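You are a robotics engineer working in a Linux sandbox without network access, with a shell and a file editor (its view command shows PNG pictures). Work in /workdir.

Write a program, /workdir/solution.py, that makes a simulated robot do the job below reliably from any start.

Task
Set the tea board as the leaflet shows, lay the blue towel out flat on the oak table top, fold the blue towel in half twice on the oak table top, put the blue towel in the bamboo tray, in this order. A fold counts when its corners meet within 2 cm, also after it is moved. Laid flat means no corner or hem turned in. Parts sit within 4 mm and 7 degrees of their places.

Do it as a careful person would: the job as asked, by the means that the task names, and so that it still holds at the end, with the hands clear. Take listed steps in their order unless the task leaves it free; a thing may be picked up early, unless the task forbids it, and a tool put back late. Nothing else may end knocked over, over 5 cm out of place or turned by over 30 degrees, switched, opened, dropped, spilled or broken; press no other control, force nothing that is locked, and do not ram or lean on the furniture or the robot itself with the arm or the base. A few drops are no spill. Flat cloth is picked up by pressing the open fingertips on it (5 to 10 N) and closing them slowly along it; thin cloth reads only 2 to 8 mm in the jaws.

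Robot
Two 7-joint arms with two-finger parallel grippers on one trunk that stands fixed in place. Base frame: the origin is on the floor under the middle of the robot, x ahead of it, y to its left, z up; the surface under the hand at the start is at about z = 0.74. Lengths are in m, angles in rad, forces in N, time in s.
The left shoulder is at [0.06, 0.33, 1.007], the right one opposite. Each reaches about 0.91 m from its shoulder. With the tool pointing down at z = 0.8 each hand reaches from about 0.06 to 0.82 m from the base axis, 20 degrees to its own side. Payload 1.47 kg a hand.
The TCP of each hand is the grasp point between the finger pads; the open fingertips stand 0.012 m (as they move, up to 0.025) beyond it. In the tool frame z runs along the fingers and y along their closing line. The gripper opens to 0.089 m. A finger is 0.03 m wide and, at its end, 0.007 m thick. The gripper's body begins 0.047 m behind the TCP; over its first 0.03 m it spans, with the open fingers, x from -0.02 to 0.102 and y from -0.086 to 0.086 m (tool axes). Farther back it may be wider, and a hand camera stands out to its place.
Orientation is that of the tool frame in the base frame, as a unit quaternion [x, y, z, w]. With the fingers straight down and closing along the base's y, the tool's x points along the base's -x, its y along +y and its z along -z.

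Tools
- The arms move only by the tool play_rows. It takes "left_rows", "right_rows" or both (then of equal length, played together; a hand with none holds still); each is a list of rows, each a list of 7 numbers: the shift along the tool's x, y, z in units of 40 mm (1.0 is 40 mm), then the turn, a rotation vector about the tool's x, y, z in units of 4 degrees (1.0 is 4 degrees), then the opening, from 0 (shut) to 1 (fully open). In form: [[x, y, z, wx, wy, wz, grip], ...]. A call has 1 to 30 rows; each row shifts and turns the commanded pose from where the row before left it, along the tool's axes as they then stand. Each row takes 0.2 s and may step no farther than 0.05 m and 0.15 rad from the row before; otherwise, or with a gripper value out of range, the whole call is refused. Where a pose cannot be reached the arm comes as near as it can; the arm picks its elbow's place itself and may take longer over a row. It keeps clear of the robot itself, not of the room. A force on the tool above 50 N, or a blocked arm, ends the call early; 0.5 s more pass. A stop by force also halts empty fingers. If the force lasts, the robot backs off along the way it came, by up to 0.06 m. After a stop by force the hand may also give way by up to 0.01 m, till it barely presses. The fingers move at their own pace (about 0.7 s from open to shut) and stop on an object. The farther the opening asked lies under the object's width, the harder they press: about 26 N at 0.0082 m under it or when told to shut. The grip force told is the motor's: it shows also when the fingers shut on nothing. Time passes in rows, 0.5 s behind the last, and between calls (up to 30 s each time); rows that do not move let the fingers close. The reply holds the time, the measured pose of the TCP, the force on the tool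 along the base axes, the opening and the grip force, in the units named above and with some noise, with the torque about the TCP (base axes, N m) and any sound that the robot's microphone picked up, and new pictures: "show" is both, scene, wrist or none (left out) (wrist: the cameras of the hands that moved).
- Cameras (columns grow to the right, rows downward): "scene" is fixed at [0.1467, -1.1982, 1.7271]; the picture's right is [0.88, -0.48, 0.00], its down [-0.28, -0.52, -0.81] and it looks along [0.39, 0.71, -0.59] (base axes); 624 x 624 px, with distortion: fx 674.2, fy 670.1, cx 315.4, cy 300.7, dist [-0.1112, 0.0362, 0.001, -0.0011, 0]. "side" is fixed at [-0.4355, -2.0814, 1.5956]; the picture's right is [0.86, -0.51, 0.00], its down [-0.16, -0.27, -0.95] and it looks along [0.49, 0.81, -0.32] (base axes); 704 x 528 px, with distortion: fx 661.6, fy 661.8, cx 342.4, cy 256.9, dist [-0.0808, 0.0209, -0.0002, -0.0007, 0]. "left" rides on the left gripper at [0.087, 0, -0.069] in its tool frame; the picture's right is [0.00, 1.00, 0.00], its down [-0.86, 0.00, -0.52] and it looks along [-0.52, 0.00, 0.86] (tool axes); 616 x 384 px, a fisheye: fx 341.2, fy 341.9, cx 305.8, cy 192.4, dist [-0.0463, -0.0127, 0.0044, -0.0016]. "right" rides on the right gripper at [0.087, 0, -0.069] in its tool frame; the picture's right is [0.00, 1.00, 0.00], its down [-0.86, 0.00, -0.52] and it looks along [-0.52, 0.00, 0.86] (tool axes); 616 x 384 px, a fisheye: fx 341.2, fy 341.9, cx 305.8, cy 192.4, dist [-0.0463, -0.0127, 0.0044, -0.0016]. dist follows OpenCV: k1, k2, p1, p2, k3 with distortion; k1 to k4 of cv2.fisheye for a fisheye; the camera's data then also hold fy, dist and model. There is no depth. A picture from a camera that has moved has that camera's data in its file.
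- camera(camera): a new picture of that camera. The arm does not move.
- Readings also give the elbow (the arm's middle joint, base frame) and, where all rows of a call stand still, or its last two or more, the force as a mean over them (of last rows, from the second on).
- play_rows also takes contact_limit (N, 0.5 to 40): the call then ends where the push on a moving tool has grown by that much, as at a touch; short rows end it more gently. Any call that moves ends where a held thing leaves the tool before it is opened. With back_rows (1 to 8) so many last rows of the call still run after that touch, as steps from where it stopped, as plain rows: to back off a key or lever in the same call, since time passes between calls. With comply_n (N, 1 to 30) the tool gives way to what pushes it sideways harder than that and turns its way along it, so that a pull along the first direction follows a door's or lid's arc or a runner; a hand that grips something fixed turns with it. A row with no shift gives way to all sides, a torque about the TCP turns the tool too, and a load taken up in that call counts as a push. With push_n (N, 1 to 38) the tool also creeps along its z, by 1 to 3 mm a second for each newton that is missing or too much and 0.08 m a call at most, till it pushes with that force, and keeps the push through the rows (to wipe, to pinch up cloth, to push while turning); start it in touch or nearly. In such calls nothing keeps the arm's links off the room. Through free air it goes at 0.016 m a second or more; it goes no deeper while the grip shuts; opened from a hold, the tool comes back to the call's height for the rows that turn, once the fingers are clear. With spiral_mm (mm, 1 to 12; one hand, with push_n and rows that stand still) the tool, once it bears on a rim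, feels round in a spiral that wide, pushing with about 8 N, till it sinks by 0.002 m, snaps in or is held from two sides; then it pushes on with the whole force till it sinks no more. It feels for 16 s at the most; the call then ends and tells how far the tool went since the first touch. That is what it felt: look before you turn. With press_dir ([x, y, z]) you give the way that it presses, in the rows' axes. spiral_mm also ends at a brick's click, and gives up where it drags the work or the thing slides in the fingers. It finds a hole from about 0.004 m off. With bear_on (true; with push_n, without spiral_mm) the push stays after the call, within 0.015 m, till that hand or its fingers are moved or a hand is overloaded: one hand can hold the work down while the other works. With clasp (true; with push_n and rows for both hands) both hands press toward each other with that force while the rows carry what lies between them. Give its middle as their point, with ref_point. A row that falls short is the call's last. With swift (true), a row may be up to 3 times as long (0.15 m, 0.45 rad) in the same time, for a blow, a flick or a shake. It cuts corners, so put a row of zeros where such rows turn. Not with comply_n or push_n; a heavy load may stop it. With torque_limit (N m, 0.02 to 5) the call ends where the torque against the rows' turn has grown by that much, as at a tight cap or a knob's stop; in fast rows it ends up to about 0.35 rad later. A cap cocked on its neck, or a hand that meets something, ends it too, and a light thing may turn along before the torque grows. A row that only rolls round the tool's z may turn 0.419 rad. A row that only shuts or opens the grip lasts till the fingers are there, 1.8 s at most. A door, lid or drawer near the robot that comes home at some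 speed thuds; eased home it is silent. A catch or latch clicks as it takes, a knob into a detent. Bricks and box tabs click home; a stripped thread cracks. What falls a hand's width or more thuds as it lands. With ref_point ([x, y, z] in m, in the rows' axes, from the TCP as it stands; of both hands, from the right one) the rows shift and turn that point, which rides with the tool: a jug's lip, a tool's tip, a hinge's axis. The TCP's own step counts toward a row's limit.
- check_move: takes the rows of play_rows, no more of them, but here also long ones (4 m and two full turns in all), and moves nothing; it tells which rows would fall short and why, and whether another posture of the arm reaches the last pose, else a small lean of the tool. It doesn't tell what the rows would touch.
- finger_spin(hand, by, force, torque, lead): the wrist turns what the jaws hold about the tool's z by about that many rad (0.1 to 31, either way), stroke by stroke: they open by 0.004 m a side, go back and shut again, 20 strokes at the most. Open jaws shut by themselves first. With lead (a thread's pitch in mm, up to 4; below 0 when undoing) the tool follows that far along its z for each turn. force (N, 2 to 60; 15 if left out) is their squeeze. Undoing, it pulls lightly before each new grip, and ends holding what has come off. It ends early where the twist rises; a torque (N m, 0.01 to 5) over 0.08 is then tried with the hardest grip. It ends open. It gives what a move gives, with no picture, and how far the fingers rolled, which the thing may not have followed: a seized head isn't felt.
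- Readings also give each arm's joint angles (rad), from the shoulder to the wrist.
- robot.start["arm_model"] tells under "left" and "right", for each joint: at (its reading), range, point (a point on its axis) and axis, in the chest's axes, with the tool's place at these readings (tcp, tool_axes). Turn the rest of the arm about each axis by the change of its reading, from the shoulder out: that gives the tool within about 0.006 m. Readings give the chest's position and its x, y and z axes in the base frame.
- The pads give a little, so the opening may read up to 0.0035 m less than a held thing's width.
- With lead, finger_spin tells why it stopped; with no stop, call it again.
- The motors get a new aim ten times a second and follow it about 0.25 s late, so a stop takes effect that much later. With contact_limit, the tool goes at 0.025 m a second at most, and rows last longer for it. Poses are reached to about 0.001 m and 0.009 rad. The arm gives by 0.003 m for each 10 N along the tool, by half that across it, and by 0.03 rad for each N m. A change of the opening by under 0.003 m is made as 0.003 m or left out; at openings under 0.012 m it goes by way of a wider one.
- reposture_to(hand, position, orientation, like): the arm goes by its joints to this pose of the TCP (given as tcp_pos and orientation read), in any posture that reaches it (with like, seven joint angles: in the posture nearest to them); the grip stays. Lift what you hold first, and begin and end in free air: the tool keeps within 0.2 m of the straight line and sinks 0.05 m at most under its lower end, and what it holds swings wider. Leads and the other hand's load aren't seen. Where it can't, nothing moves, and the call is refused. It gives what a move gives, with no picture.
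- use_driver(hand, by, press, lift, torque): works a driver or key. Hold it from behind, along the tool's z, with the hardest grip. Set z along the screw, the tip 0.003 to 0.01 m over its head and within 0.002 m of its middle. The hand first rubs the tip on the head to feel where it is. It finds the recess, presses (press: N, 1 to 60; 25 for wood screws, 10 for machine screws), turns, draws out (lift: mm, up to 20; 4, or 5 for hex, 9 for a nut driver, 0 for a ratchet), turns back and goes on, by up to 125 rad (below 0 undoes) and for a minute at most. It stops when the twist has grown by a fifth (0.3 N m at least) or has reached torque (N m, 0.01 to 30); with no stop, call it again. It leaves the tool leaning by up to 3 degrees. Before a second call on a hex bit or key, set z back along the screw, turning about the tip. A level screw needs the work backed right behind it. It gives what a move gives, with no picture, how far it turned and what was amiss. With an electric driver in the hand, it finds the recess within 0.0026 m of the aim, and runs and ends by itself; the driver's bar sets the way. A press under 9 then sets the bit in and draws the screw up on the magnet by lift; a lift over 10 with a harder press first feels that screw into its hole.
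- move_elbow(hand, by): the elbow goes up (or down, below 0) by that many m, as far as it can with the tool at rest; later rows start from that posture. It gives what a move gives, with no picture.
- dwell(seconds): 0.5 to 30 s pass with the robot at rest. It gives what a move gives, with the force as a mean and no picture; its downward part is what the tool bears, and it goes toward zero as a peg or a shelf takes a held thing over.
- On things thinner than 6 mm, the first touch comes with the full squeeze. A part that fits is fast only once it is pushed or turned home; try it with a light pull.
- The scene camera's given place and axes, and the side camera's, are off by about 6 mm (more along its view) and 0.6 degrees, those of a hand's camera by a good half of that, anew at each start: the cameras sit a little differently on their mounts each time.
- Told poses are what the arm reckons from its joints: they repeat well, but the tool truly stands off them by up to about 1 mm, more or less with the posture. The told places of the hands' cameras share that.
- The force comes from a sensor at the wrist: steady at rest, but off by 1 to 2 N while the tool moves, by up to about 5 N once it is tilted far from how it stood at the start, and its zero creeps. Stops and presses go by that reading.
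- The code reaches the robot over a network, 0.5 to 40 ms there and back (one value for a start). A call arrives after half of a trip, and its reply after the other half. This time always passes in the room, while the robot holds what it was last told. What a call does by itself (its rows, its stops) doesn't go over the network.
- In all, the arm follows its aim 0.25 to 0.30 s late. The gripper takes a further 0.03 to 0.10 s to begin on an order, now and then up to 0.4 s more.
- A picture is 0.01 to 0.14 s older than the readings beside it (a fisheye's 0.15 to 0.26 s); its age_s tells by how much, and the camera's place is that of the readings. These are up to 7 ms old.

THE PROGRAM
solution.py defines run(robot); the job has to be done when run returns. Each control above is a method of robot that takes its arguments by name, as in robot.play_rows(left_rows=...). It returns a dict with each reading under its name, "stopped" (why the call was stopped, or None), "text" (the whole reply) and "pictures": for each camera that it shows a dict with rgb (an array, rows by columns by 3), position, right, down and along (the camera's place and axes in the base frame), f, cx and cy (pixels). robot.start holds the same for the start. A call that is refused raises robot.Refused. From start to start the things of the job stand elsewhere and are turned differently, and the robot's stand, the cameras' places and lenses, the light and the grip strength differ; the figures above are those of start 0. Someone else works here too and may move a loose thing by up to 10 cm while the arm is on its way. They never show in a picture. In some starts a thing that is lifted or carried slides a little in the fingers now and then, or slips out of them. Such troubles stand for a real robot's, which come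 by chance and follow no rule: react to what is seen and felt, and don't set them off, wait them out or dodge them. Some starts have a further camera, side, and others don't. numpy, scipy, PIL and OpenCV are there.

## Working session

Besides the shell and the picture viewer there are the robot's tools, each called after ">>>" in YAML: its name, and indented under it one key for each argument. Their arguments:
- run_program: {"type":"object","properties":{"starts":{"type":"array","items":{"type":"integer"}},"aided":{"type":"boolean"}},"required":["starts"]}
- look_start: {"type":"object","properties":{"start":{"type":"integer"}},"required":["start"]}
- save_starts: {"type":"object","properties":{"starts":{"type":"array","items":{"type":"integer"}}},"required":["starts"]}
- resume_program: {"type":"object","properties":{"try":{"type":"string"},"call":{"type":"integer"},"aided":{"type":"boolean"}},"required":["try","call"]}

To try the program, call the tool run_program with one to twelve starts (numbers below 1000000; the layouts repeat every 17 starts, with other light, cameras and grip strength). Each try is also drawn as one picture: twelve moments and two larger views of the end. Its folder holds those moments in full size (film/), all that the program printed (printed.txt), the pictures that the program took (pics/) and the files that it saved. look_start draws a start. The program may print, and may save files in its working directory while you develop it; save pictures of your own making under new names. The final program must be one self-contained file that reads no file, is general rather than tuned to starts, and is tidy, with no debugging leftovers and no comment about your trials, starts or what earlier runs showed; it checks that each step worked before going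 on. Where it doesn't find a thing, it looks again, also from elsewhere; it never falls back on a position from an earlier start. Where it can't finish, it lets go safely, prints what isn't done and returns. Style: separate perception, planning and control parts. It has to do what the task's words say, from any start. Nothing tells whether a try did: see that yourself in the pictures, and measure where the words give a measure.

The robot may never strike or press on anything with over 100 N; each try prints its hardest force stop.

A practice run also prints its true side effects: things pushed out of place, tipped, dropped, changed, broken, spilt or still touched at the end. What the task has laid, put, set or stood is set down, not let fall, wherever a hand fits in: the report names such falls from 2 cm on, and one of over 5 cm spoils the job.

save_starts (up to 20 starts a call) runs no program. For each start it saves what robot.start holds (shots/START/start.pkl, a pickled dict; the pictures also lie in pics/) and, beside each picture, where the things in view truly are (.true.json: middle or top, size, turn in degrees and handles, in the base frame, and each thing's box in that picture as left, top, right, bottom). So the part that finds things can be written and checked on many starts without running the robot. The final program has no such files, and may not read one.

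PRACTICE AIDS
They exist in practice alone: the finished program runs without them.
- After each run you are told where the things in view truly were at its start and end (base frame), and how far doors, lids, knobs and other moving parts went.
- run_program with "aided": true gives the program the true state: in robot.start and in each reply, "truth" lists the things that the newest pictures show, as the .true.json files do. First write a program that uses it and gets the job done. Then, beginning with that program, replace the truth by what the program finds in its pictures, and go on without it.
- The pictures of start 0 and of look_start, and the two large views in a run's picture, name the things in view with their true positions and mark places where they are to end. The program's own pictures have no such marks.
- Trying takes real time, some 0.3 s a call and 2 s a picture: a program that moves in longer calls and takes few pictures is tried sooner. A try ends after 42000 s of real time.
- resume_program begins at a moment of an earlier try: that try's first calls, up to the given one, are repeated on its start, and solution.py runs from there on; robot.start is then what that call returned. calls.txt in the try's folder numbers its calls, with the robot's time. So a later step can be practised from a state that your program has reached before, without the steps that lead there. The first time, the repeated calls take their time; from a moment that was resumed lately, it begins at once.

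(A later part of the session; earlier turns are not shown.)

```bash
cd /workdir; cat parts/75_cloth_hands.py parts/26_cloth_sight.py
```

```text
# ---------------------------------------------------------------- control: hands on the towel

class ClothHands:
    """Pinches the towel with one hand or two, moves it by the fingertips and lets go of it."""

    EMPTY = 0.0007          # jaws that close to less than this hold nothing
    ONE_LAYER, TWO_LAYERS, FOUR_LAYERS = 0.0013, 0.0022, 0.003          # the least that they read
    ASIDE = 0.22            # how far outward a hand waits that has nothing to do

    def __init__(self, station):
        self.station, self.arms, self.z = station, station.arms, station.z
        self.hands = []

    def tips(self, hand):
        pose = self.arms.pose(hand)
        return pose.p + TIP * pose.axes[:, 2]

    def middle(self):
        return np.mean([self.tips(hand) for hand in self.hands], axis=0)

    def yaws(self):
        return {hand: self.arms.pose(hand).yaw for hand in SHOULDER}

    def holding(self):
        return [hand for hand in self.hands if self.arms.opening(hand) > self.EMPTY]

    def approach(self, grasp, shut=False):
        """Brings the hands over their holds; a hand that has none gets out of the way."""
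        poses = {hand: hold.pose(grasp.yaws[hand], self.z).shifted(0.07 * UP) for hand, hold in grasp.holds.items()}
        openings = {hand: 0.0 if shut else hold.opening for hand, hold in grasp.holds.items()}
        if len(poses) == 1:
            other = OTHER[next(iter(poses))]
            return self.station.travel({**poses, other: self.station.home(other, self.ASIDE)}, openings, rest=1, ceiling=0.15)
        across = poses["left"].p - poses["right"].p
        more = unit(across) * max(0.0, 0.26 - norm(across)) / 2 + 0.055 * UP
        wide = {"left": poses["left"].shifted(more), "right": poses["right"].shifted(more * [-1, -1, 1])}
        return self.station.travel(wide, openings, ceiling=0.15) and \
            self.arms.move({hand: [within_reach(hand, pose)] for hand, pose in poses.items()}, speed=0.15, rest=1)

    def touch_down(self, poses):
        """Lowers the hands to poses in which the fingertips would be on the table; False if something is in the way."""
        self.hands = list(poses)
        if not self.arms.move({hand: [pose.shifted(0.028 * UP)] for hand, pose in poses.items()}, speed=0.12):
            return False
        self.arms.move({hand: [pose.shifted(0.004 * UP)] for hand, pose in poses.items()}, speed=0.025, contact_limit=8)
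        return all(self.arms.pose(hand).p[2] < pose.p[2] + 0.018 for hand, pose in poses.items())

    def pinch(self, grasp):
        """Presses the open fingertips down and shuts them slowly; True if every hand has what it should."""
        if not self.touch_down({hand: hold.pose(grasp.yaws[hand], self.z) for hand, hold in grasp.holds.items()}):
            return False
        hold = max(grasp.holds.values(), key=lambda hold: hold.opening)
        self.arms.jaws(dict.fromkeys(self.hands, 0.0), rows=round(hold.opening / 0.0068), before=6, after=1, push_n=7)
        return all(self.ONE_LAYER < self.arms.opening(hand) < hold.thickest and self.tips(hand)[2] < self.z + 0.018
                   for hand in self.hands)

    def scoop(self, hand, flip):
        """Slips the lower finger under the end that rests on a wall, and shuts the upper one on it."""
        self.hands = [hand]
        poses, shut = flip.scoop_poses(self.z)
        return (self.arms.go(hand, poses[1], speed=0.08) and self.arms.go(hand, *poses[2:], speed=0.025, contact_limit=6)
                and self.arms.jaws({hand: 0.0}, rows=7, after=2, shifts={hand: shut.p - poses[-1].p})
                and self.arms.opening(hand) > self.TWO_LAYERS)

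    def nip(self, hand, stowing):
        """Feels for the table with the lower finger, and slides that under the nose while the jaws shut."""
        self.hands = [hand]
        first = stowing.pose(stowing.OPENING, self.z)
        if not self.arms.go(hand, first.shifted(0.008 * UP), speed=0.08):
            return False
        self.arms.go(hand, first.shifted(-0.003 * UP), speed=0.01, contact_limit=2.5)
        z = self.z + np.clip(self.arms.pose(hand).p[2] - first.p[2], -0.002, 0.0015) + 0.0006
        openings = [*np.linspace(stowing.OPENING, 0.0, 10), 0.0, 0.0]
        return (self.arms.glide(hand, [stowing.pose(opening, z) for opening in openings], openings)
                and self.arms.opening(hand) > self.FOUR_LAYERS)

    def smooth(self, grasp):
        """Presses the shut fingertips on the cloth and opens them, which draws out a crease."""
        (hand, hold), = grasp.holds.items()
        if self.touch_down({hand: replace(hold, opening=0.0).pose(grasp.yaws[hand], self.z)}):
            self.arms.jaws({hand: hold.opening}, rows=round(hold.opening / 0.008), before=3, after=1, push_n=5)
        self.lift_off()

    def carry(self, way, turns=None, leans=None, slack=0.0, speed=0.2, lowest=lambda hand: 0.0, **options):
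        """Takes the point between the fingertips along a way; turns and leans, if given, are the
        hands' at each stop. True if it got there with the cloth in all hands."""
        paths, way = {}, np.array(way)
        for hand in self.hands:
            offset, yaw = (self.tips(hand) - self.middle())[:2], self.arms.pose(hand).yaw
            places = at(way, way[:, 2].clip(self.z + lowest(hand)))
            paths[hand] = [fingertips_at(hand, place + at(turned(offset - slack / 2 * unit(offset), turn), 0.0), yaw + turn, lean)
                           for place, turn, lean in zip(places, turns or [0.0] * len(way), leans or [(0, 0)] * len(way))]
        return self.arms.move(paths, speed=speed, **options) and self.holding() == self.hands

    def stretch(self, most):
        """Draws the hands apart until the cloth is taut."""
        apart = norm(self.tips("left") - self.tips("right"))
        if apart < most - 0.004:
            self.carry([self.middle()], slack=apart - most, speed=0.014, contact_limit=2.5)

    def hang(self, lay, turn, speed):
        """Lifts the cloth and turns it on the way to the start of the lay."""
        start, first = self.middle(), lay.track()[0] + self.z * UP
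        high = at(lay.middle if lay.length > 0.75 * SIDE else start, first[2])
        rise = [start + 0.04 * UP, at((2 * start + high) / 3, self.z + 0.62 * (high[2] - self.z)), high]
        shares = (0.25, 0.5, 0.75, 1.0)
        return self.carry(rise + [high + share * (first - high) for share in shares],
                          [0, 0, 0] + [share * turn for share in shares], [(0, 0)] * 3 + [share * lay.leans()[0] for share in shares],
                          slack=0.003, speed=speed, rest=2)

    def lay_down(self, lay, speed):
        return self.carry(lay.track() + self.z * UP, leans=lay.leans(), slack=0.004, speed=speed, lowest=lay.lowest, rest=1)

    def tip_over(self, way):
        """Lets go of an edge that was dragged along a way, and flattens it where it was held."""
        if not self.carry([at(self.middle()[:2] + 0.005 * heading(way), self.z + 0.006)], speed=0.03):
            return False
        poses = {hand: self.arms.pose(hand).shifted((self.z - self.tips(hand)[2]) * UP) for hand in self.hands}
        self.arms.jaws(dict.fromkeys(self.hands, 0.03), rows=2)
        self.across(poses, way, (0.0, 0.028), (0.018, 0.028), speed=0.1)
        self.across(poses, way, (0.018, 0.028), openings=dict.fromkeys(self.hands, 0.0), rest=1)
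        self.seen("released")
        if self.holding():
            return False
        self.flatten(poses, way)
        return True

    def smooth_hem(self, grasp):
        (hand, hold), = grasp.holds.items()
        poses, self.hands = {hand: fingertips_at(hand, at(hold.point, self.z), grasp.yaws[hand])}, [hand]
        self.across(poses, hold.way + math.pi, (0.018, 0.028), speed=0.1)
        self.flatten(poses, hold.way + math.pi)

    def flatten(self, poses, way):
        """An edge that was pinched stands curled, and would be tucked under if pressed as it is.
        So the shut fingertips tip it inward first, and then draw it flat along a way."""
        self.across(poses, way, (0.017, 0.021), (-0.01, 0.006), speed=0.035, rest=1)
        self.arms.jaws(dict.fromkeys(self.hands, 0.0), rows=4, before=3, push_n=4,
                       shifts={hand: 0.022 * closing_line(pose, way) for hand, pose in poses.items()})
        self.lift_off()
        self.seen("flat")

    def across(self, poses, way, *stops, **options):
        """Moves the hands across an edge, through stops that lie out from the poses and over them."""
        self.arms.move({hand: [pose.shifted(out * closing_line(pose, way) + height * UP) for out, height in stops]
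                        for hand, pose in poses.items()}, **options)

    def seen(self, tag):
        pass

    def lift_off(self):
        self.arms.move({hand: [self.arms.pose(hand).shifted(0.06 * UP)] for hand in self.hands}, speed=0.1)

    def turn_over(self, flip):
        poses = [tips_pose(place + self.z * UP, flip.yaw, lean) for place, lean in zip(*flip.arc())]
        return self.arms.go(self.hands[0], *poses, speed=0.1, rest=1) and self.holding() == self.hands

    def draw(self, stowing):
        return self.arms.go(self.hands[0], *stowing.poses(self.z), speed=0.08, rest=1) and self.holding() == self.hands

    def set_down(self, place):
        """Brings held cloth down on the table as it comes, as near to a place as the arms allow."""
        for share in (1.0, 0.5, 0.0):
            here = self.middle()
            over = here + share * (at(place, min(here[2], self.z + 0.22)) - here)
            if here[2] > self.z + 0.035 and self.holding():
                self.hands = self.holding()
                self.carry([over, at(over, self.z + 0.025)], speed=0.12)

    def let_go(self, way=None, back=0.03):
        """Opens the jaws and lifts them, drawing them some way back off the cloth."""
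        away = np.zeros(2) if way is None else back * heading(way)
        self.arms.jaws(dict.fromkeys(self.hands, 0.05 if way is None else 0.01 + 0.6 * back), rows=2)
        poses = {hand: self.arms.pose(hand) for hand in self.hands}
        self.arms.move({hand: [fingertips_at(hand, self.tips(hand) + by, pose.yaw, pose.lean)
                               for by in (at(away, 0.02), at(1.15 * away, 0.07))]
                        for hand, pose in poses.items()}, speed=0.1)
        self.hands = []


# ---------------------------------------------------------------- perception: the towel

SIDE = 0.295
CHECK = SIDE / 6            # from one stripe to the next


@dataclass
class Corner:
    """Where two straight stretches of the outline meet; sides are their ways from there."""
    index: int
    point: np.ndarray
    sides: np.ndarray
    missing: float          # how far the cloth stays short of the point
    chance: float           # that it is one of the towel's own four


@dataclass
class Frame:
    """The four straight edges of a spread or folded towel. Corners go counterclockwise; gaps tell
    how far the cloth stays short of each, and ragged how far the outline strays from the edges."""
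    corners: np.ndarray
    gaps: np.ndarray
    ragged: float

    @property
    def sides(self):
        return np.linalg.norm(np.roll(self.corners, -1, 0) - self.corners, axis=1)

    def facing(self, way):
        """The edge that faces a way best; an edge has the number of its first corner."""
        edges = np.roll(self.corners, -1, 0) - self.corners
        return int(np.argmax(edges @ left_of(heading(way)) / self.sides))

    def between(self, edge, share):
        """The ends of a line from an edge to the opposite one, at a share of that edge's length."""
        a, b, c, d = np.roll(self.corners, -edge, 0)
        return a + share * (b - a), d + share * (c - d)


class Cloth:
    """The towel as one picture shows it, mapped onto the plane of the table."""

    STEP = 0.0015
    PACE = 0.002            # between the points of the outline

    def __init__(self, view, z, near):
        self.view, self.low = view, np.asarray(near[:2]) - 0.36
        self.grid = plane_grid(self.low, self.low + 0.72, self.STEP)
        self.tones, self.seen = view.sample(at(self.grid, z + 0.002))
        blue = ndimage.binary_opening(self.seen & (self.tones[..., 2] < -0.6), np.ones((2, 2)))
        pale = self.seen & (self.tones[..., 2] < -0.25) & (ndimage.distance_transform_edt(~blue) * self.STEP < 0.012)
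        self.mask = ndimage.binary_fill_holes(biggest_patch(ndimage.binary_opening(pale, np.ones((3, 3)))))
        self.area = self.mask.sum() * self.STEP ** 2
        self.found = self.area > 0.003
        self.whole = self.found and bool(self.seen[ndimage.binary_dilation(self.mask, np.ones((5, 5)))].all())
        self.middle = self.grid[self.mask].mean(0) if self.found else np.asarray(near[:2])
        if self.found:
            self.red = self.tones[..., 0] + self.tones[..., 1]
            inside = ndimage.distance_transform_edt(self.mask) * self.STEP > 0.0095
            self.slopes = [ndimage.gaussian_filter(self.red, 1.0, order=order) * inside for order in ((1, 0), (0, 1))]
            self.outline = self._outline()
            self.along = self._chords(-7, 7)
            self.inward = turned(self.along, math.pi / 2)
            self.hem, self.level = self._look_inward()
            self.corners = self._corners()
            self.frame = self._frame()

    def at(self, image, points):
        cells = (np.asarray(points) - self.low) / self.STEP
        return ndimage.map_coordinates(image, np.moveaxis(cells, -1, 0), order=1, mode="nearest")

    def stretch(self, first, last):
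        """The indices of the outline from first to last, counterclockwise."""
        return np.arange(first, first + (last - first) % len(self.outline) + 1) % len(self.outline)

    def bends(self, reach):
        """How far the outline turns to the left at each point, judged over reach points to either side."""
        before, after = self._chords(-reach, 0), self._chords(0, reach)
        return wrap(np.arctan2(after[:, 1], after[:, 0]) - np.arctan2(before[:, 1], before[:, 0]))

    def _chords(self, first, last):
        chords = np.roll(self.outline, -last, 0) - np.roll(self.outline, -first, 0)
        return chords / np.maximum(np.linalg.norm(chords, axis=1, keepdims=True), 1e-9)

    def _outline(self):
        """Evenly spaced points round the cloth, counterclockwise."""
        line = max(cv2.findContours(self.mask.astype(np.uint8), cv2.RETR_EXTERNAL, cv2.CHAIN_APPROX_NONE)[0], key=len)
        line = ndimage.gaussian_filter1d(self.low + line[:, 0, ::-1] * self.STEP, 1.0, axis=0, mode="wrap")
        line = np.vstack([line, line[:1]])
        run = np.append(0, np.cumsum(np.linalg.norm(np.diff(line, axis=0), axis=1)))
        marks = np.arange(0, run[-1], self.PACE)
        return np.stack([np.interp(marks, run, line[:, k]) for k in (0, 1)], -1)

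    def _look_inward(self):
        """How much each point of the outline looks like a hem, and how level the cloth lies there.

        The stripes meet a hem squarely and keep a check's width from it; at a fold they don't.
        Level cloth is of a deeper blue than sloping cloth.
        """
        points = self.outline[:, None] + np.linspace(0.011, 0.034, 9)[:, None] * self.inward[:, None]
        across = sum(self.at(slope, points) * self.inward[:, k:k + 1] for k, slope in enumerate(self.slopes))
        crossings = ndimage.uniform_filter1d((across ** 2).mean(1), 21, mode="wrap")
        depth = ndimage.minimum_filter(ndimage.uniform_filter(self.tones[..., 1] + self.tones[..., 2], 3), 5)
        deepest = np.percentile(depth[self.mask], 10)
        level = np.clip(1 - (self.at(depth, points) - deepest) / 0.35, 0, 1).mean(1)
        return 1 / (1 + (crossings / 0.002) ** 2), ndimage.uniform_filter1d(level, 15, mode="wrap")

    def _corners(self):
        bends, count, corners = self.bends(16), len(self.outline), []
        for i in np.flatnonzero((bends == ndimage.maximum_filter1d(bends, 25, mode="wrap")) & (bends > 0.95)):
            arms = [self.outline[(i + sign * np.arange(6, 23)) % count] for sign in (1, -1)]
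            sides = np.array([unit(arm[-5:].mean(0) - arm[:5].mean(0)) for arm in arms])
            angle = math.atan2(sides[1] @ left_of(sides[0]), sides[0] @ sides[1])
            if 0.4 < angle < 2.2:
                first, second = arms[0].mean(0), arms[1].mean(0)
                point = first + sides[0] * np.linalg.solve(sides.T, second - first)[0]
                missing = np.linalg.norm(self.outline - point, axis=1).min()
                corners.append(Corner(int(i), point, sides, missing, self._chance(point, sides, angle, missing)))
        return corners

    def _chance(self, point, sides, angle, missing):
        """The towel's own corners are square and sharp, stick far out, and are plain blue up to
        the first stripe."""
        patch = point + plane_grid((0, 0), (0.057, 0.057), 0.002) @ sides
        red = self.at(self.red, patch)
        stripe = max(line[21:28].max() - line[6:17].max() for line in (red[:, 5:17].mean(1), red[5:17].mean(0)))
        pattern = np.hypot(*(self.at(slope, patch[5:16, 5:16]) for slope in self.slopes)).mean()
        out = norm(point - self.middle) / np.linalg.norm(self.outline - self.middle, axis=1).max()
        odds = (2.3 * stripe - 1.3 * math.log(pattern + 0.005) - 190 * missing - 2.1 * abs(angle - math.pi / 2)
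                + 3.9 * out - 6.8)
        return 1 / (1 + math.exp(-odds))

    def _frame(self):
        """None, unless the cloth is roughly a rectangle."""
        box = cv2.boxPoints(cv2.minAreaRect((self.outline * 1000).astype(np.float32))).astype(float) / 1000
        box = box if (box[2] - box[1]) @ left_of(box[1] - box[0]) > 0 else box[::-1]
        if self.area < 0.8 * norm(box[1] - box[0]) * norm(box[2] - box[1]):
            return None
        normals, offsets = [], []
        for a, b in zip(box, np.roll(box, -1, 0)):
            inward = left_of(unit(b - a))
            on_edge = (abs((self.outline - (a + b) / 2) @ unit(b - a)) < 0.38 * norm(b - a)) & (self.inward @ inward > 0.6)
            if on_edge.sum() < 10:
                return None
            line = cv2.fitLine(self.outline[on_edge].astype(np.float32), cv2.DIST_L1, 0, 1e-4, 1e-3).ravel().astype(float)
            normals.append(left_of(line[:2]) * np.sign(left_of(line[:2]) @ inward))
            offsets.append(normals[-1] @ line[2:])
        corners = np.array([np.linalg.solve([normals[i - 1], normals[i]], [offsets[i - 1], offsets[i]]) for i in range(4)])
        gaps = np.linalg.norm(self.outline[:, None] - corners, axis=-1).min(0)
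        return Frame(corners, gaps, float(abs((self.outline @ np.transpose(normals) - offsets).min(1)).max()))

    def halfway(self, first, last):
        """The middle of the cloth itself between points on opposite hems. It lies at the edge
        of the middle stripe, on the side of the hem that has a stripe of its own."""
        way, middle = unit(last - first), (first + last) / 2
        band = np.linspace(-0.018, 0.018, 19)[:, None] * left_of(way)
        shifts = np.arange(-0.02, 0.0201, 0.0005)
        teeth = shifts[:, None] + CHECK * np.arange(-1, 2)
        stripes = np.median(self.at(self.red, middle + teeth[..., None, None] * way + band), -1).sum(1)
        stripe = shifts[np.argmax(ndimage.gaussian_filter1d(stripes, 5.0, mode="nearest"))]
        blueness = self.tones[..., 0] - self.tones[..., 2]
        rim = np.arange(0.0, 0.0101, 0.001)[:, None, None] * way
        pale = [np.median(self.at(blueness, end + inward * rim + band), -1).max() for end, inward in ((first, 1), (last, -1))]
        return middle + (stripe + 0.003 * np.sign(pale[1] - pale[0])) * way

    def is_open(self, ragged=0.017):
        """Whether it lies in one layer, but for creases and curled corners."""
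        return bool(self.whole and self.frame and self.area > 0.925 * SIDE ** 2 and self.frame.sides.min() > SIDE - 0.026
                    and self.frame.ragged < ragged)

    def is_flat(self, leeway=0.0075):
        return (self.is_open() and self.area > 0.97 * SIDE ** 2 and self.frame.sides.min() > SIDE - 1.5 * leeway
                and max(self.frame.ragged, self.frame.gaps.max()) < leeway)

    def misfit(self, length, width):
        """How far it is from a rectangle of that size. A layer that is out of line adds to the size."""
        if not (self.whole and self.frame):
            return math.inf
        sides = self.frame.sides
        return max(self.frame.ragged / 2, min(abs(sides - np.roll([length, width] * 2, shift)).max() for shift in (0, 1)))

    def moved(self, view, place, radius, z):
        """How far the outline round a place lies from where a closer view shows it."""
        near = np.linalg.norm(self.outline - place, axis=1) < radius
        offsets = np.arange(-0.02, 0.0201, 0.001)
        tones, seen = view.sample(at(self.outline[near, None] + offsets[:, None] * self.inward[near, None], z + 0.002))
        wrong = np.sum(((tones[..., 2] < -0.25) != (offsets > 0)) & seen, 1)[seen.mean(1) > 0.7] * 0.001
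        return float(np.percentile(wrong, 65)) if len(wrong) else 0.0
```

```bash
cd /workdir; cat dev/lib.py | head -60; cat parts/22_tea_sight.py; ls runs/045_start2058/pics | head -60 | tr '\n' ' '
```

```text
import glob, json, pickle, sys
for f in sorted(glob.glob('/workdir/parts/*.py')): exec(compile(open(f).read(), f, 'exec'))
def pic_of(path):
    d = json.load(open(path + '.json')); d['rgb'] = cv2.imread(path + '.png')[..., ::-1].copy(); return d
def truth_of(s):
    out = {}
    for f in glob.glob(f'/workdir/shots/{s}/pics/*.true.json'):
        for t in json.load(open(f))['things']:
            l = out.setdefault(t['name'], [])
            if not any(o.get('centre') == t.get('centre') for o in l): l.append(t)
    return out
sys.path.insert(0, '/workdir/dev')
from mont import mont
NAMES = {'clay teapot': POT, 'tea infuser': INFUSER, 'teapot lid': LID, 'tea cup': CUP}
def load(path, mount=None):
    if path.endswith('.png'): path = path[:-4]
    m = json.load(open(path + '.meta'))
    pic = pic_of(path)
    if m.get('tcp'): pose = Pose.from_axes(m['tcp'], Rotation.from_quat(m['quat']).as_matrix(), 0)
    else:
        R = Rotation.from_matrix(np.array([pic[k] for k in ('right', 'down', 'along')]).T @ CAMERA_AXES).as_matrix()
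        pose = Pose.from_axes(np.array(pic['position']) - R @ CAMERA_IN_TOOL, R, 0)
    v = View(pic, pose, m['opening'], np.array(m['mount'] if mount is None else mount)); v.meta = m; v.path = path
    return v
def metas(run):
    for f in sorted(glob.glob(f'/workdir/runs/{run}/pics/*.meta')):
        yield f[:-5], json.load(open(f))
def crop(v, point, radius, marks=(), size=300, text=''):
    px = v.project(point); r = radius / norm(v.place - point) * 345; k = size / 2 / r
    x0, y0 = px[0] - r, px[1] - r
    im = cv2.warpAffine(v.rgb[..., ::-1].astype(np.uint8), np.array([[k, 0, -x0 * k], [0, k, -y0 * k]]), (size, size), flags=cv2.INTER_CUBIC)
    for pts, c in marks:
        for p in v.project(np.atleast_2d(pts)): cv2.circle(im, (int((p[0] - x0) * k + .5), int((p[1] - y0) * k + .5)), 1, c, -1)
    cv2.putText(im, text, (3, 13), 0, 0.42, (0, 255, 255), 1)
    return im
def true_things(m, name):
    return [t for t in m['truth'] if t['name'] == name]
def true_foot(t): return np.array(t['centre'][:2] + [t['foot_top_z'][0]])
def world_of(run, call):
    d = pickle.load(open(f'/workdir/runs/{run}/state/{call}.pkl', 'rb'))
    tm = TableMap(); tm.top, tm.seen, tm.oak, tm.other = d['top'], d['seen'], d['oak'], d['other']
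    board = Board(*d['board']); K = {k.name: k for k in (POT, INFUSER, LID, CUP)}
    things = [Thing(K[n], f, 1.0, s) for n, f, s in d['placed']]; tray = Tray(*d['tray'])
    clutter = np.vstack([body_points(t) for t in things] + [board_points(board), tm.backdrop(.74)])
    f = [f for f, m in metas(run) if m['call'] == call][0]
    return Surroundings(tm, board, tray, clutter, .74, []), tray, board, Cloth(load(f), .74, d['place']), d

# ---------------------------------------------------------------- perception: the tea set

def soft(x, width):
    return np.clip(0.5 + x / (2 * width), 0.0, 1.0)


def is_green(t):
    return soft(-0.2 - t[..., 1] + 0.5 * t[..., 2], 0.06)


def is_clay(t):
    return soft(t[..., 1] - 0.135, 0.04)


def is_grey(t):
    return soft(-0.1 - t[..., 1], 0.03) * soft(-0.17 - t[..., 2], 0.04) * (1 - is_green(t)) * (1 - is_blue(t))


def is_blue(t):
    return soft(-0.47 - t[..., 2], 0.05)


def is_dark_wood(t):
    return soft(-0.35 - t[..., 0], 0.15) * soft(t[..., 1] - 0.015, 0.025) * soft(-0.02 - t[..., 2], 0.03)


def is_oak(t):
    return soft(0.085 - abs(t[..., 1] - 0.01), 0.02) * soft(t[..., 2] + 0.11, 0.03) * soft(t[..., 0] + 0.9, 0.1)


@dataclass(frozen=True, eq=False)
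class Kind:
    """A round part. Rims are (radius, height, change of tone outward); bands are
    (inner radius, outer radius, colour test, weight) at the first rim's height."""
    name: str
    radius: float
    height: float
    rims: tuple
    bands: tuple
    grip_width: float
    grip_height: float      # of the fingertips, over the part's foot


LIGHTER, DARKER = (1.0, 0.0, 0.0), (-1.0, 0.0, 0.0)
POT = Kind("teapot", 0.043, 0.064, ((0.0241, 0.064, LIGHTER),),
           ((0.0, 0.036, is_clay, 1.0), (0.0, 0.02, lambda t: soft(-1.05 - t[..., 0], 0.3), 0.3)), 0.086, 0.012)
INFUSER = Kind("infuser", 0.030, 0.038, ((0.0297, 0.038, (0.0, 1.5, 1.5)), (0.0214, 0.038, LIGHTER)),
               ((0.02, 0.028, is_grey, 1.0), (0.033, 0.037, is_grey, -0.8)), 0.059, 0.029)
LID = Kind("lid", 0.029, 0.032, ((0.0294, 0.0085, (0.3, -2.5, 1.0)),),
           ((0.0, 0.026, is_clay, 1.0), (0.034, 0.039, is_clay, -0.8)), 0.014, 0.019)
CUP = Kind("cup", 0.024, 0.041, ((0.0207, 0.041, LIGHTER),),
           ((0.0, 0.021, is_green, 1.0), (0.03, 0.034, is_green, -0.5)), 0.048, 0.017)

BOARD_SIZE = np.array([0.259, 0.155])
BOARD_TOP, RING_TOP = 0.012, 0.017
POT_SEAT = np.array([-0.0685, 0.0])
CUP_SEATS = np.array([[0.0225, -0.0364], [0.0225, 0.0364], [0.089, -0.0364], [0.089, 0.0364]])
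RINGS = [(POT_SEAT, 0.0317, 0.0376)] + [(seat, 0.0169, 0.023) for seat in CUP_SEATS]


@dataclass(eq=False)
class Thing:
    kind: Kind
    foot: np.ndarray        # the middle of its underside
    quality: float = 0.0
    spout: float = 0.0      # the teapot's only: the way that it points


@dataclass
class Board:
    middle: np.ndarray      # on the table
    yaw: float              # from the teapot's seat toward the cups' seats
    quality: float = 0.0

    def point(self, local, height=BOARD_TOP):
        return at(self.middle[:2] + turned(local, self.yaw), self.middle[2] + height)


def spokes(count):
    angles = np.arange(count) * 2 * math.pi / count
    return np.stack([np.cos(angles), np.sin(angles)], -1)


def plane_grid(low, high, step):
    xs, ys = np.arange(low[0], high[0], step), np.arange(low[1], high[1], step)
    return np.stack(np.meshgrid(xs, ys, indexing="ij"), -1)


def part_outline(kind, foot, count=48):
    """Points on a part's rims, their outward normals and the changes of tone across them."""
    out = spokes(count)
    return (np.vstack([foot + at(out * radius, z) for radius, z, _ in kind.rims]),
            np.vstack([at(out, 0.0)] * len(kind.rims)),
            np.vstack([np.tile(change, (count, 1)) for _, _, change in kind.rims]))


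def board_outline(board, eye, rings=RINGS):
    """Like part_outline; a wall that faces the eye ends at its foot, any other at its top."""
    pieces = []
    for seat, inner, outer in rings:
        out = spokes(32)
        pieces.append((seat + out * inner, -out, BOARD_TOP, RING_TOP, DARKER))
        pieces.append((seat + out * outer, out, BOARD_TOP, RING_TOP, DARKER))
    for out in spokes(4):
        along = np.linspace(-0.45, 0.45, 20)[:, None] * left_of(out)
        pieces.append(((out / 2 + along) * BOARD_SIZE, np.tile(out, (20, 1)), 0.0, BOARD_TOP, LIGHTER))
    points, normals, changes = [], [], []
    for local, out, low, high, change in pieces:
        rim, normal = board.point(local, high), at(turned(out, board.yaw), 0.0)
        rim[np.sum((eye - rim) * normal, 1) > 0, 2] -= high - low
        points.append(rim)
        normals.append(normal)
        changes.append(np.tile(change, (len(rim), 1)))
    return np.vstack(points), np.vstack(normals), np.vstack(changes)


def find_edges(view, outline, reach):
    """The sharpest fitting edge along each normal: which points have one, its pixel, the
    normal in the picture, and how many points are in view."""
    points, normals, changes = outline
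    across = view.project(points + normals * 0.001) - view.project(points - normals * 0.001)
    step = 0.002 * 0.5 / max(np.median(np.linalg.norm(across, axis=1)), 0.2)
    count = int(reach / step) + 4
    offsets = np.arange(-count, count + 1) * step
    tones, seen = view.sample(points[:, None] + normals[:, None] * offsets[:, None])
    level = np.einsum("nkc,nc->nk", tones, changes)
    slope = (level[:, 4:] - level[:, :-4]) * (seen[:, 4:] & seen[:, :-4])
    best = np.argmax(slope[:, 1:-1], 1) + 1
    a, b, c = (slope[np.arange(len(best)), best + k] for k in (-1, 0, 1))
    shift = offsets[best + 2] + step * np.clip((a - c) / np.minimum(2 * (a - 2 * b + c), -1e-6), -0.5, 0.5)
    in_view = seen[:, count - 3:count + 4].all(1)
    found = np.flatnonzero(in_view & (b > 0.06) & (b >= a) & (b >= c))
    pixels = view.project(points + normals * shift[:, None])
    tangents = np.cross(UP, normals) * 0.001
    along = view.project(points + tangents) - view.project(points - tangents)
    across = np.stack([along[:, 1], -along[:, 0]], -1) / np.linalg.norm(along, axis=1)[:, None]
    return found, pixels[found], across[found], int(in_view.sum())


def fit_outline(views, outline_of, guess, spread, reaches=(0.005, 0.002)):
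    """Fits the values behind outline_of(values, view) to the edges in the views. spread is how
    far each may stray from the guess. Returns them, and the share of the outline that fits."""
    guess, spread = np.asarray(guess, float), np.asarray(spread, float)
    values, steps, quality = guess, np.zeros(len(guess)), 0.0
    for reach in reaches:
        edges = [find_edges(view, outline_of(values, view), reach) for view in views]

        def misses(trial):
            parts = []
            for view, (found, pixels, across, _) in zip(views, edges):
                points = outline_of(trial, view)[0][found]
                parts.append(np.sum((view.project(points) - pixels) * across, 1))
            return np.concatenate(parts)

        if sum(len(e[0]) for e in edges) < 12:
            return guess, 0.0
        steps = optimize.least_squares(lambda s: np.append(misses(guess + s * spread), 0.3 * s), steps,
                                       loss="cauchy", f_scale=0.6, max_nfev=15, xtol=1e-3, ftol=1e-3).x
        values = guess + steps * spread
        whole = len(views) * len(outline_of(values, views[0])[0])
        distance = min(norm(outline_of(values, view)[0].mean(0) - view.place) for view in views)
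        leeway = max(1.3, 0.0008 * views[0].focal[0] / distance)
        quality = np.sum(abs(misses(values)) < leeway) / max(sum(e[3] for e in edges), 0.45 * whole)
    return values, float(quality)


def fit_part(view, kind, foot, spread=(0.01, 0.01, 0.0), reaches=(0.005, 0.002)):
    """The part's exact place near foot; spread is how unsure that is along each axis."""
    foot, quality = fit_outline([view], lambda foot, _: part_outline(kind, foot), foot, spread, reaches)
    inner, outer, has_colour, _ = kind.bands[0]
    band = np.linspace(inner, outer, 4)[:, None, None] * spokes(16)
    tones, seen = view.sample(foot + at(band, kind.rims[0][1]))
    coloured = seen.any() and has_colour(tones)[seen].mean() > 0.4
    return Thing(kind, foot, quality if coloured else 0.0)


def find_parts(view, kind, z, low, high, most=4):
    """Parts of a kind that stand at the height z within a rectangle, the clearest first."""
    step = 0.002
    grid = plane_grid(np.subtract(low, 0.04), np.add(high, 0.04), step)
    tones, seen = view.sample(at(grid, z + kind.rims[0][1]))
    radius = np.linalg.norm(plane_grid((-0.04, -0.04), (0.041, 0.041), step), axis=-1)
    score = np.zeros(seen.shape, np.float32)
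    for inner, outer, test, weight in kind.bands:
        band = ((radius >= inner) & (radius <= outer)).astype(np.float32)
        hits = cv2.filter2D((test(tones) * seen).astype(np.float32), -1, band / band.sum())
        score += weight * hits
    peaks = np.argwhere((score == ndimage.maximum_filter(score, 15)) & (score > 0.45))
    things = []
    for i, j in sorted(peaks, key=lambda ij: -score[tuple(ij)])[:most + 6]:
        thing = fit_part(view, kind, at(grid[i, j], z), reaches=(0.009, 0.005, 0.002))
        inside = np.all(thing.foot[:2] >= low) and np.all(thing.foot[:2] <= high)
        if inside and thing.quality > 0.62 and all(norm(thing.foot - t.foot) > 0.03 for t in things):
            things.append(thing)
    return sorted(things, key=lambda t: -t.quality)[:most]


SPOUT_LINE = np.array([[0.048, 0.030], [0.053, 0.034], [0.058, 0.039], [0.061, 0.044], [0.064, 0.050], [0.066, 0.054]])
HANDLE_LINE = np.array([[0.046, 0.049], [0.052, 0.050], [0.059, 0.049], [0.065, 0.044], [0.068, 0.036],
                        [0.066, 0.027], [0.059, 0.021], [0.052, 0.020]])


def find_spout(views, foot):
    """The way that the teapot's spout points, and by how much it beats the opposite way."""
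    line = np.vstack([SPOUT_LINE, HANDLE_LINE * [-1, 1]])
    ways = spokes(360)
    points = foot + at(ways[:, None] * line[:, :1], np.broadcast_to(line[:, 1], (360, len(line))))
    aside = at(np.stack([-ways[:, 1], ways[:, 0]], -1), 0.0)[:, None] * 0.008
    scores = np.zeros(360)
    for view in views:
        tones, seen = view.sample(points)
        redness = np.clip(tones[..., 1] - 0.3 * tones[..., 2], 0.05, 0.3) / 0.25
        sight = points - view.place
        beside = np.cross(sight / np.linalg.norm(sight, axis=-1, keepdims=True), foot + 0.032 * UP - points)
        weight = seen * (np.linalg.norm(beside, axis=-1) > 0.043)
        scores += np.sum((redness - 0.7) * weight, 1) / len(line)
    scores = ndimage.gaussian_filter1d(scores, 2, mode="wrap")
    best = int(np.argmax(scores))
    rival = max(scores[(best + k) % 360] for k in range(30, 331))
    return wrap(math.radians(best)), float(scores[best] - rival)


def fit_board(views, board, rings=RINGS, reaches=(0.004, 0.002)):
    def outline(values, view):
        return board_outline(Board(at(values[:2], board.middle[2]), values[2]), view.place, rings)

    values, quality = fit_outline(views, outline, (*board.middle[:2], board.yaw), (0.01, 0.01, 0.05), reaches)
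    return Board(at(values[:2], board.middle[2]), values[2], quality)


def find_board(view, z, low, high, rings=RINGS, least=0.55):
    """The board within a rectangle, or None. Dark wood gives its outline, the rings its front."""
    step = 0.003
    grid = plane_grid(np.subtract(low, 0.16), np.add(high, 0.16), step)
    tones, seen = view.sample(at(grid, z + BOARD_TOP))
    wood = ((is_dark_wood(tones) * (1 - is_clay(tones)) - 0.8 * is_oak(tones) - is_grey(tones)) * seen).astype(np.float32)
    patch = plane_grid((-0.159, -0.159), (0.16, 0.16), step)
    candidates = []
    for yaw in np.radians(np.arange(0, 180, 4)):
        beyond = np.max(abs(turned(patch, -yaw)) - BOARD_SIZE / 2, -1)
        kernel = (beyond < 0) * (1.0 + 2.0 * (beyond > -0.012)) - 3.0 * ((beyond > 0) & (beyond < 0.012))
        score = cv2.filter2D(wood, -1, kernel.astype(np.float32), borderType=cv2.BORDER_CONSTANT)
        i, j = np.unravel_index(np.argmax(score), score.shape)
        candidates.append((score[i, j], grid[i, j], yaw))
    _, middle, yaw = max(candidates, key=lambda c: c[0])
    boards = [fit_board([view], Board(at(middle, z), yaw + flip), rings, (0.008, 0.004, 0.002)) for flip in (0, math.pi)]
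    best = max(boards, key=lambda b: b.quality)
    return best if best.quality > least else None


def calibrate(views, board):
    """The camera's true seat on its mount and the board's place, from views of it from all round.
    The seats' pixels in each view by itself give a first guess, and all the edges the rest."""
    def board_of(values, view):
        view.remount(values[3:])
        return Board(at(values[:2], board.middle[2]), values[2])

    seats, sightings = np.array([seat for seat, _, _ in RINGS]), []
    for view in views:
        found = find_board(view, board.middle[2], board.middle[:2] - 0.02, board.middle[:2] + 0.02, least=0.15)
        if found and abs(wrap(found.yaw - board.yaw)) < 0.1:
            sightings.append((view, view.project(found.point(seats))))

    def misses(steps):
        places = [board_of(guess + steps * spread, view).point(seats) for view, _ in sightings]
        return np.concatenate([0.3 * steps] + [(view.project(points) - pixels).ravel()
                                               for points, (view, pixels) in zip(places, sightings)])

    guess = np.array([*board.middle[:2], board.yaw, *np.zeros(6)])
    spread = np.array((0.01, 0.01, 0.05) + (0.003,) * 3 + (0.008,) * 3)
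    guess = guess + spread * optimize.least_squares(misses, np.zeros(9), loss="soft_l1", f_scale=2.0).x
    values, quality = fit_outline(views, lambda values, view: board_outline(board_of(values, view), view.place), guess, spread,
                                  (0.005, 0.003, 0.002))
    return values[3:], Board(at(values[:2], board.middle[2]), values[2], quality)
000_left.json 000_left.png 000_right.json 000_right.png 000_scene.json 000_scene.png 000_side.json 000_side.png 005_right.json 005_right.meta 005_right.png 007_right.json 007_right.meta 007_right.png 010_right.json 010_right.meta 010_right.png 012_right.json 012_right.meta 012_right.png 015_right.json 015_right.meta 015_right.png 017_right.json 017_right.meta 017_right.png 020_right.json 020_right.meta 020_right.png 022_right.json 022_right.meta 022_right.png 025_right.json 025_right.meta 025_right.png 030_right.json 030_right.meta 030_right.png 037_right.json 037_right.meta 037_right.png 040_right.json 040_right.meta 040_right.png 042_right.json 042_right.meta 042_right.png 047_right.json 047_right.meta 047_right.png 054_right.json 054_right.meta 054_right.png 057_right.json 057_right.meta 057_right.png 059_right.json 059_right.meta 059_right.png 064_right.json 
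```

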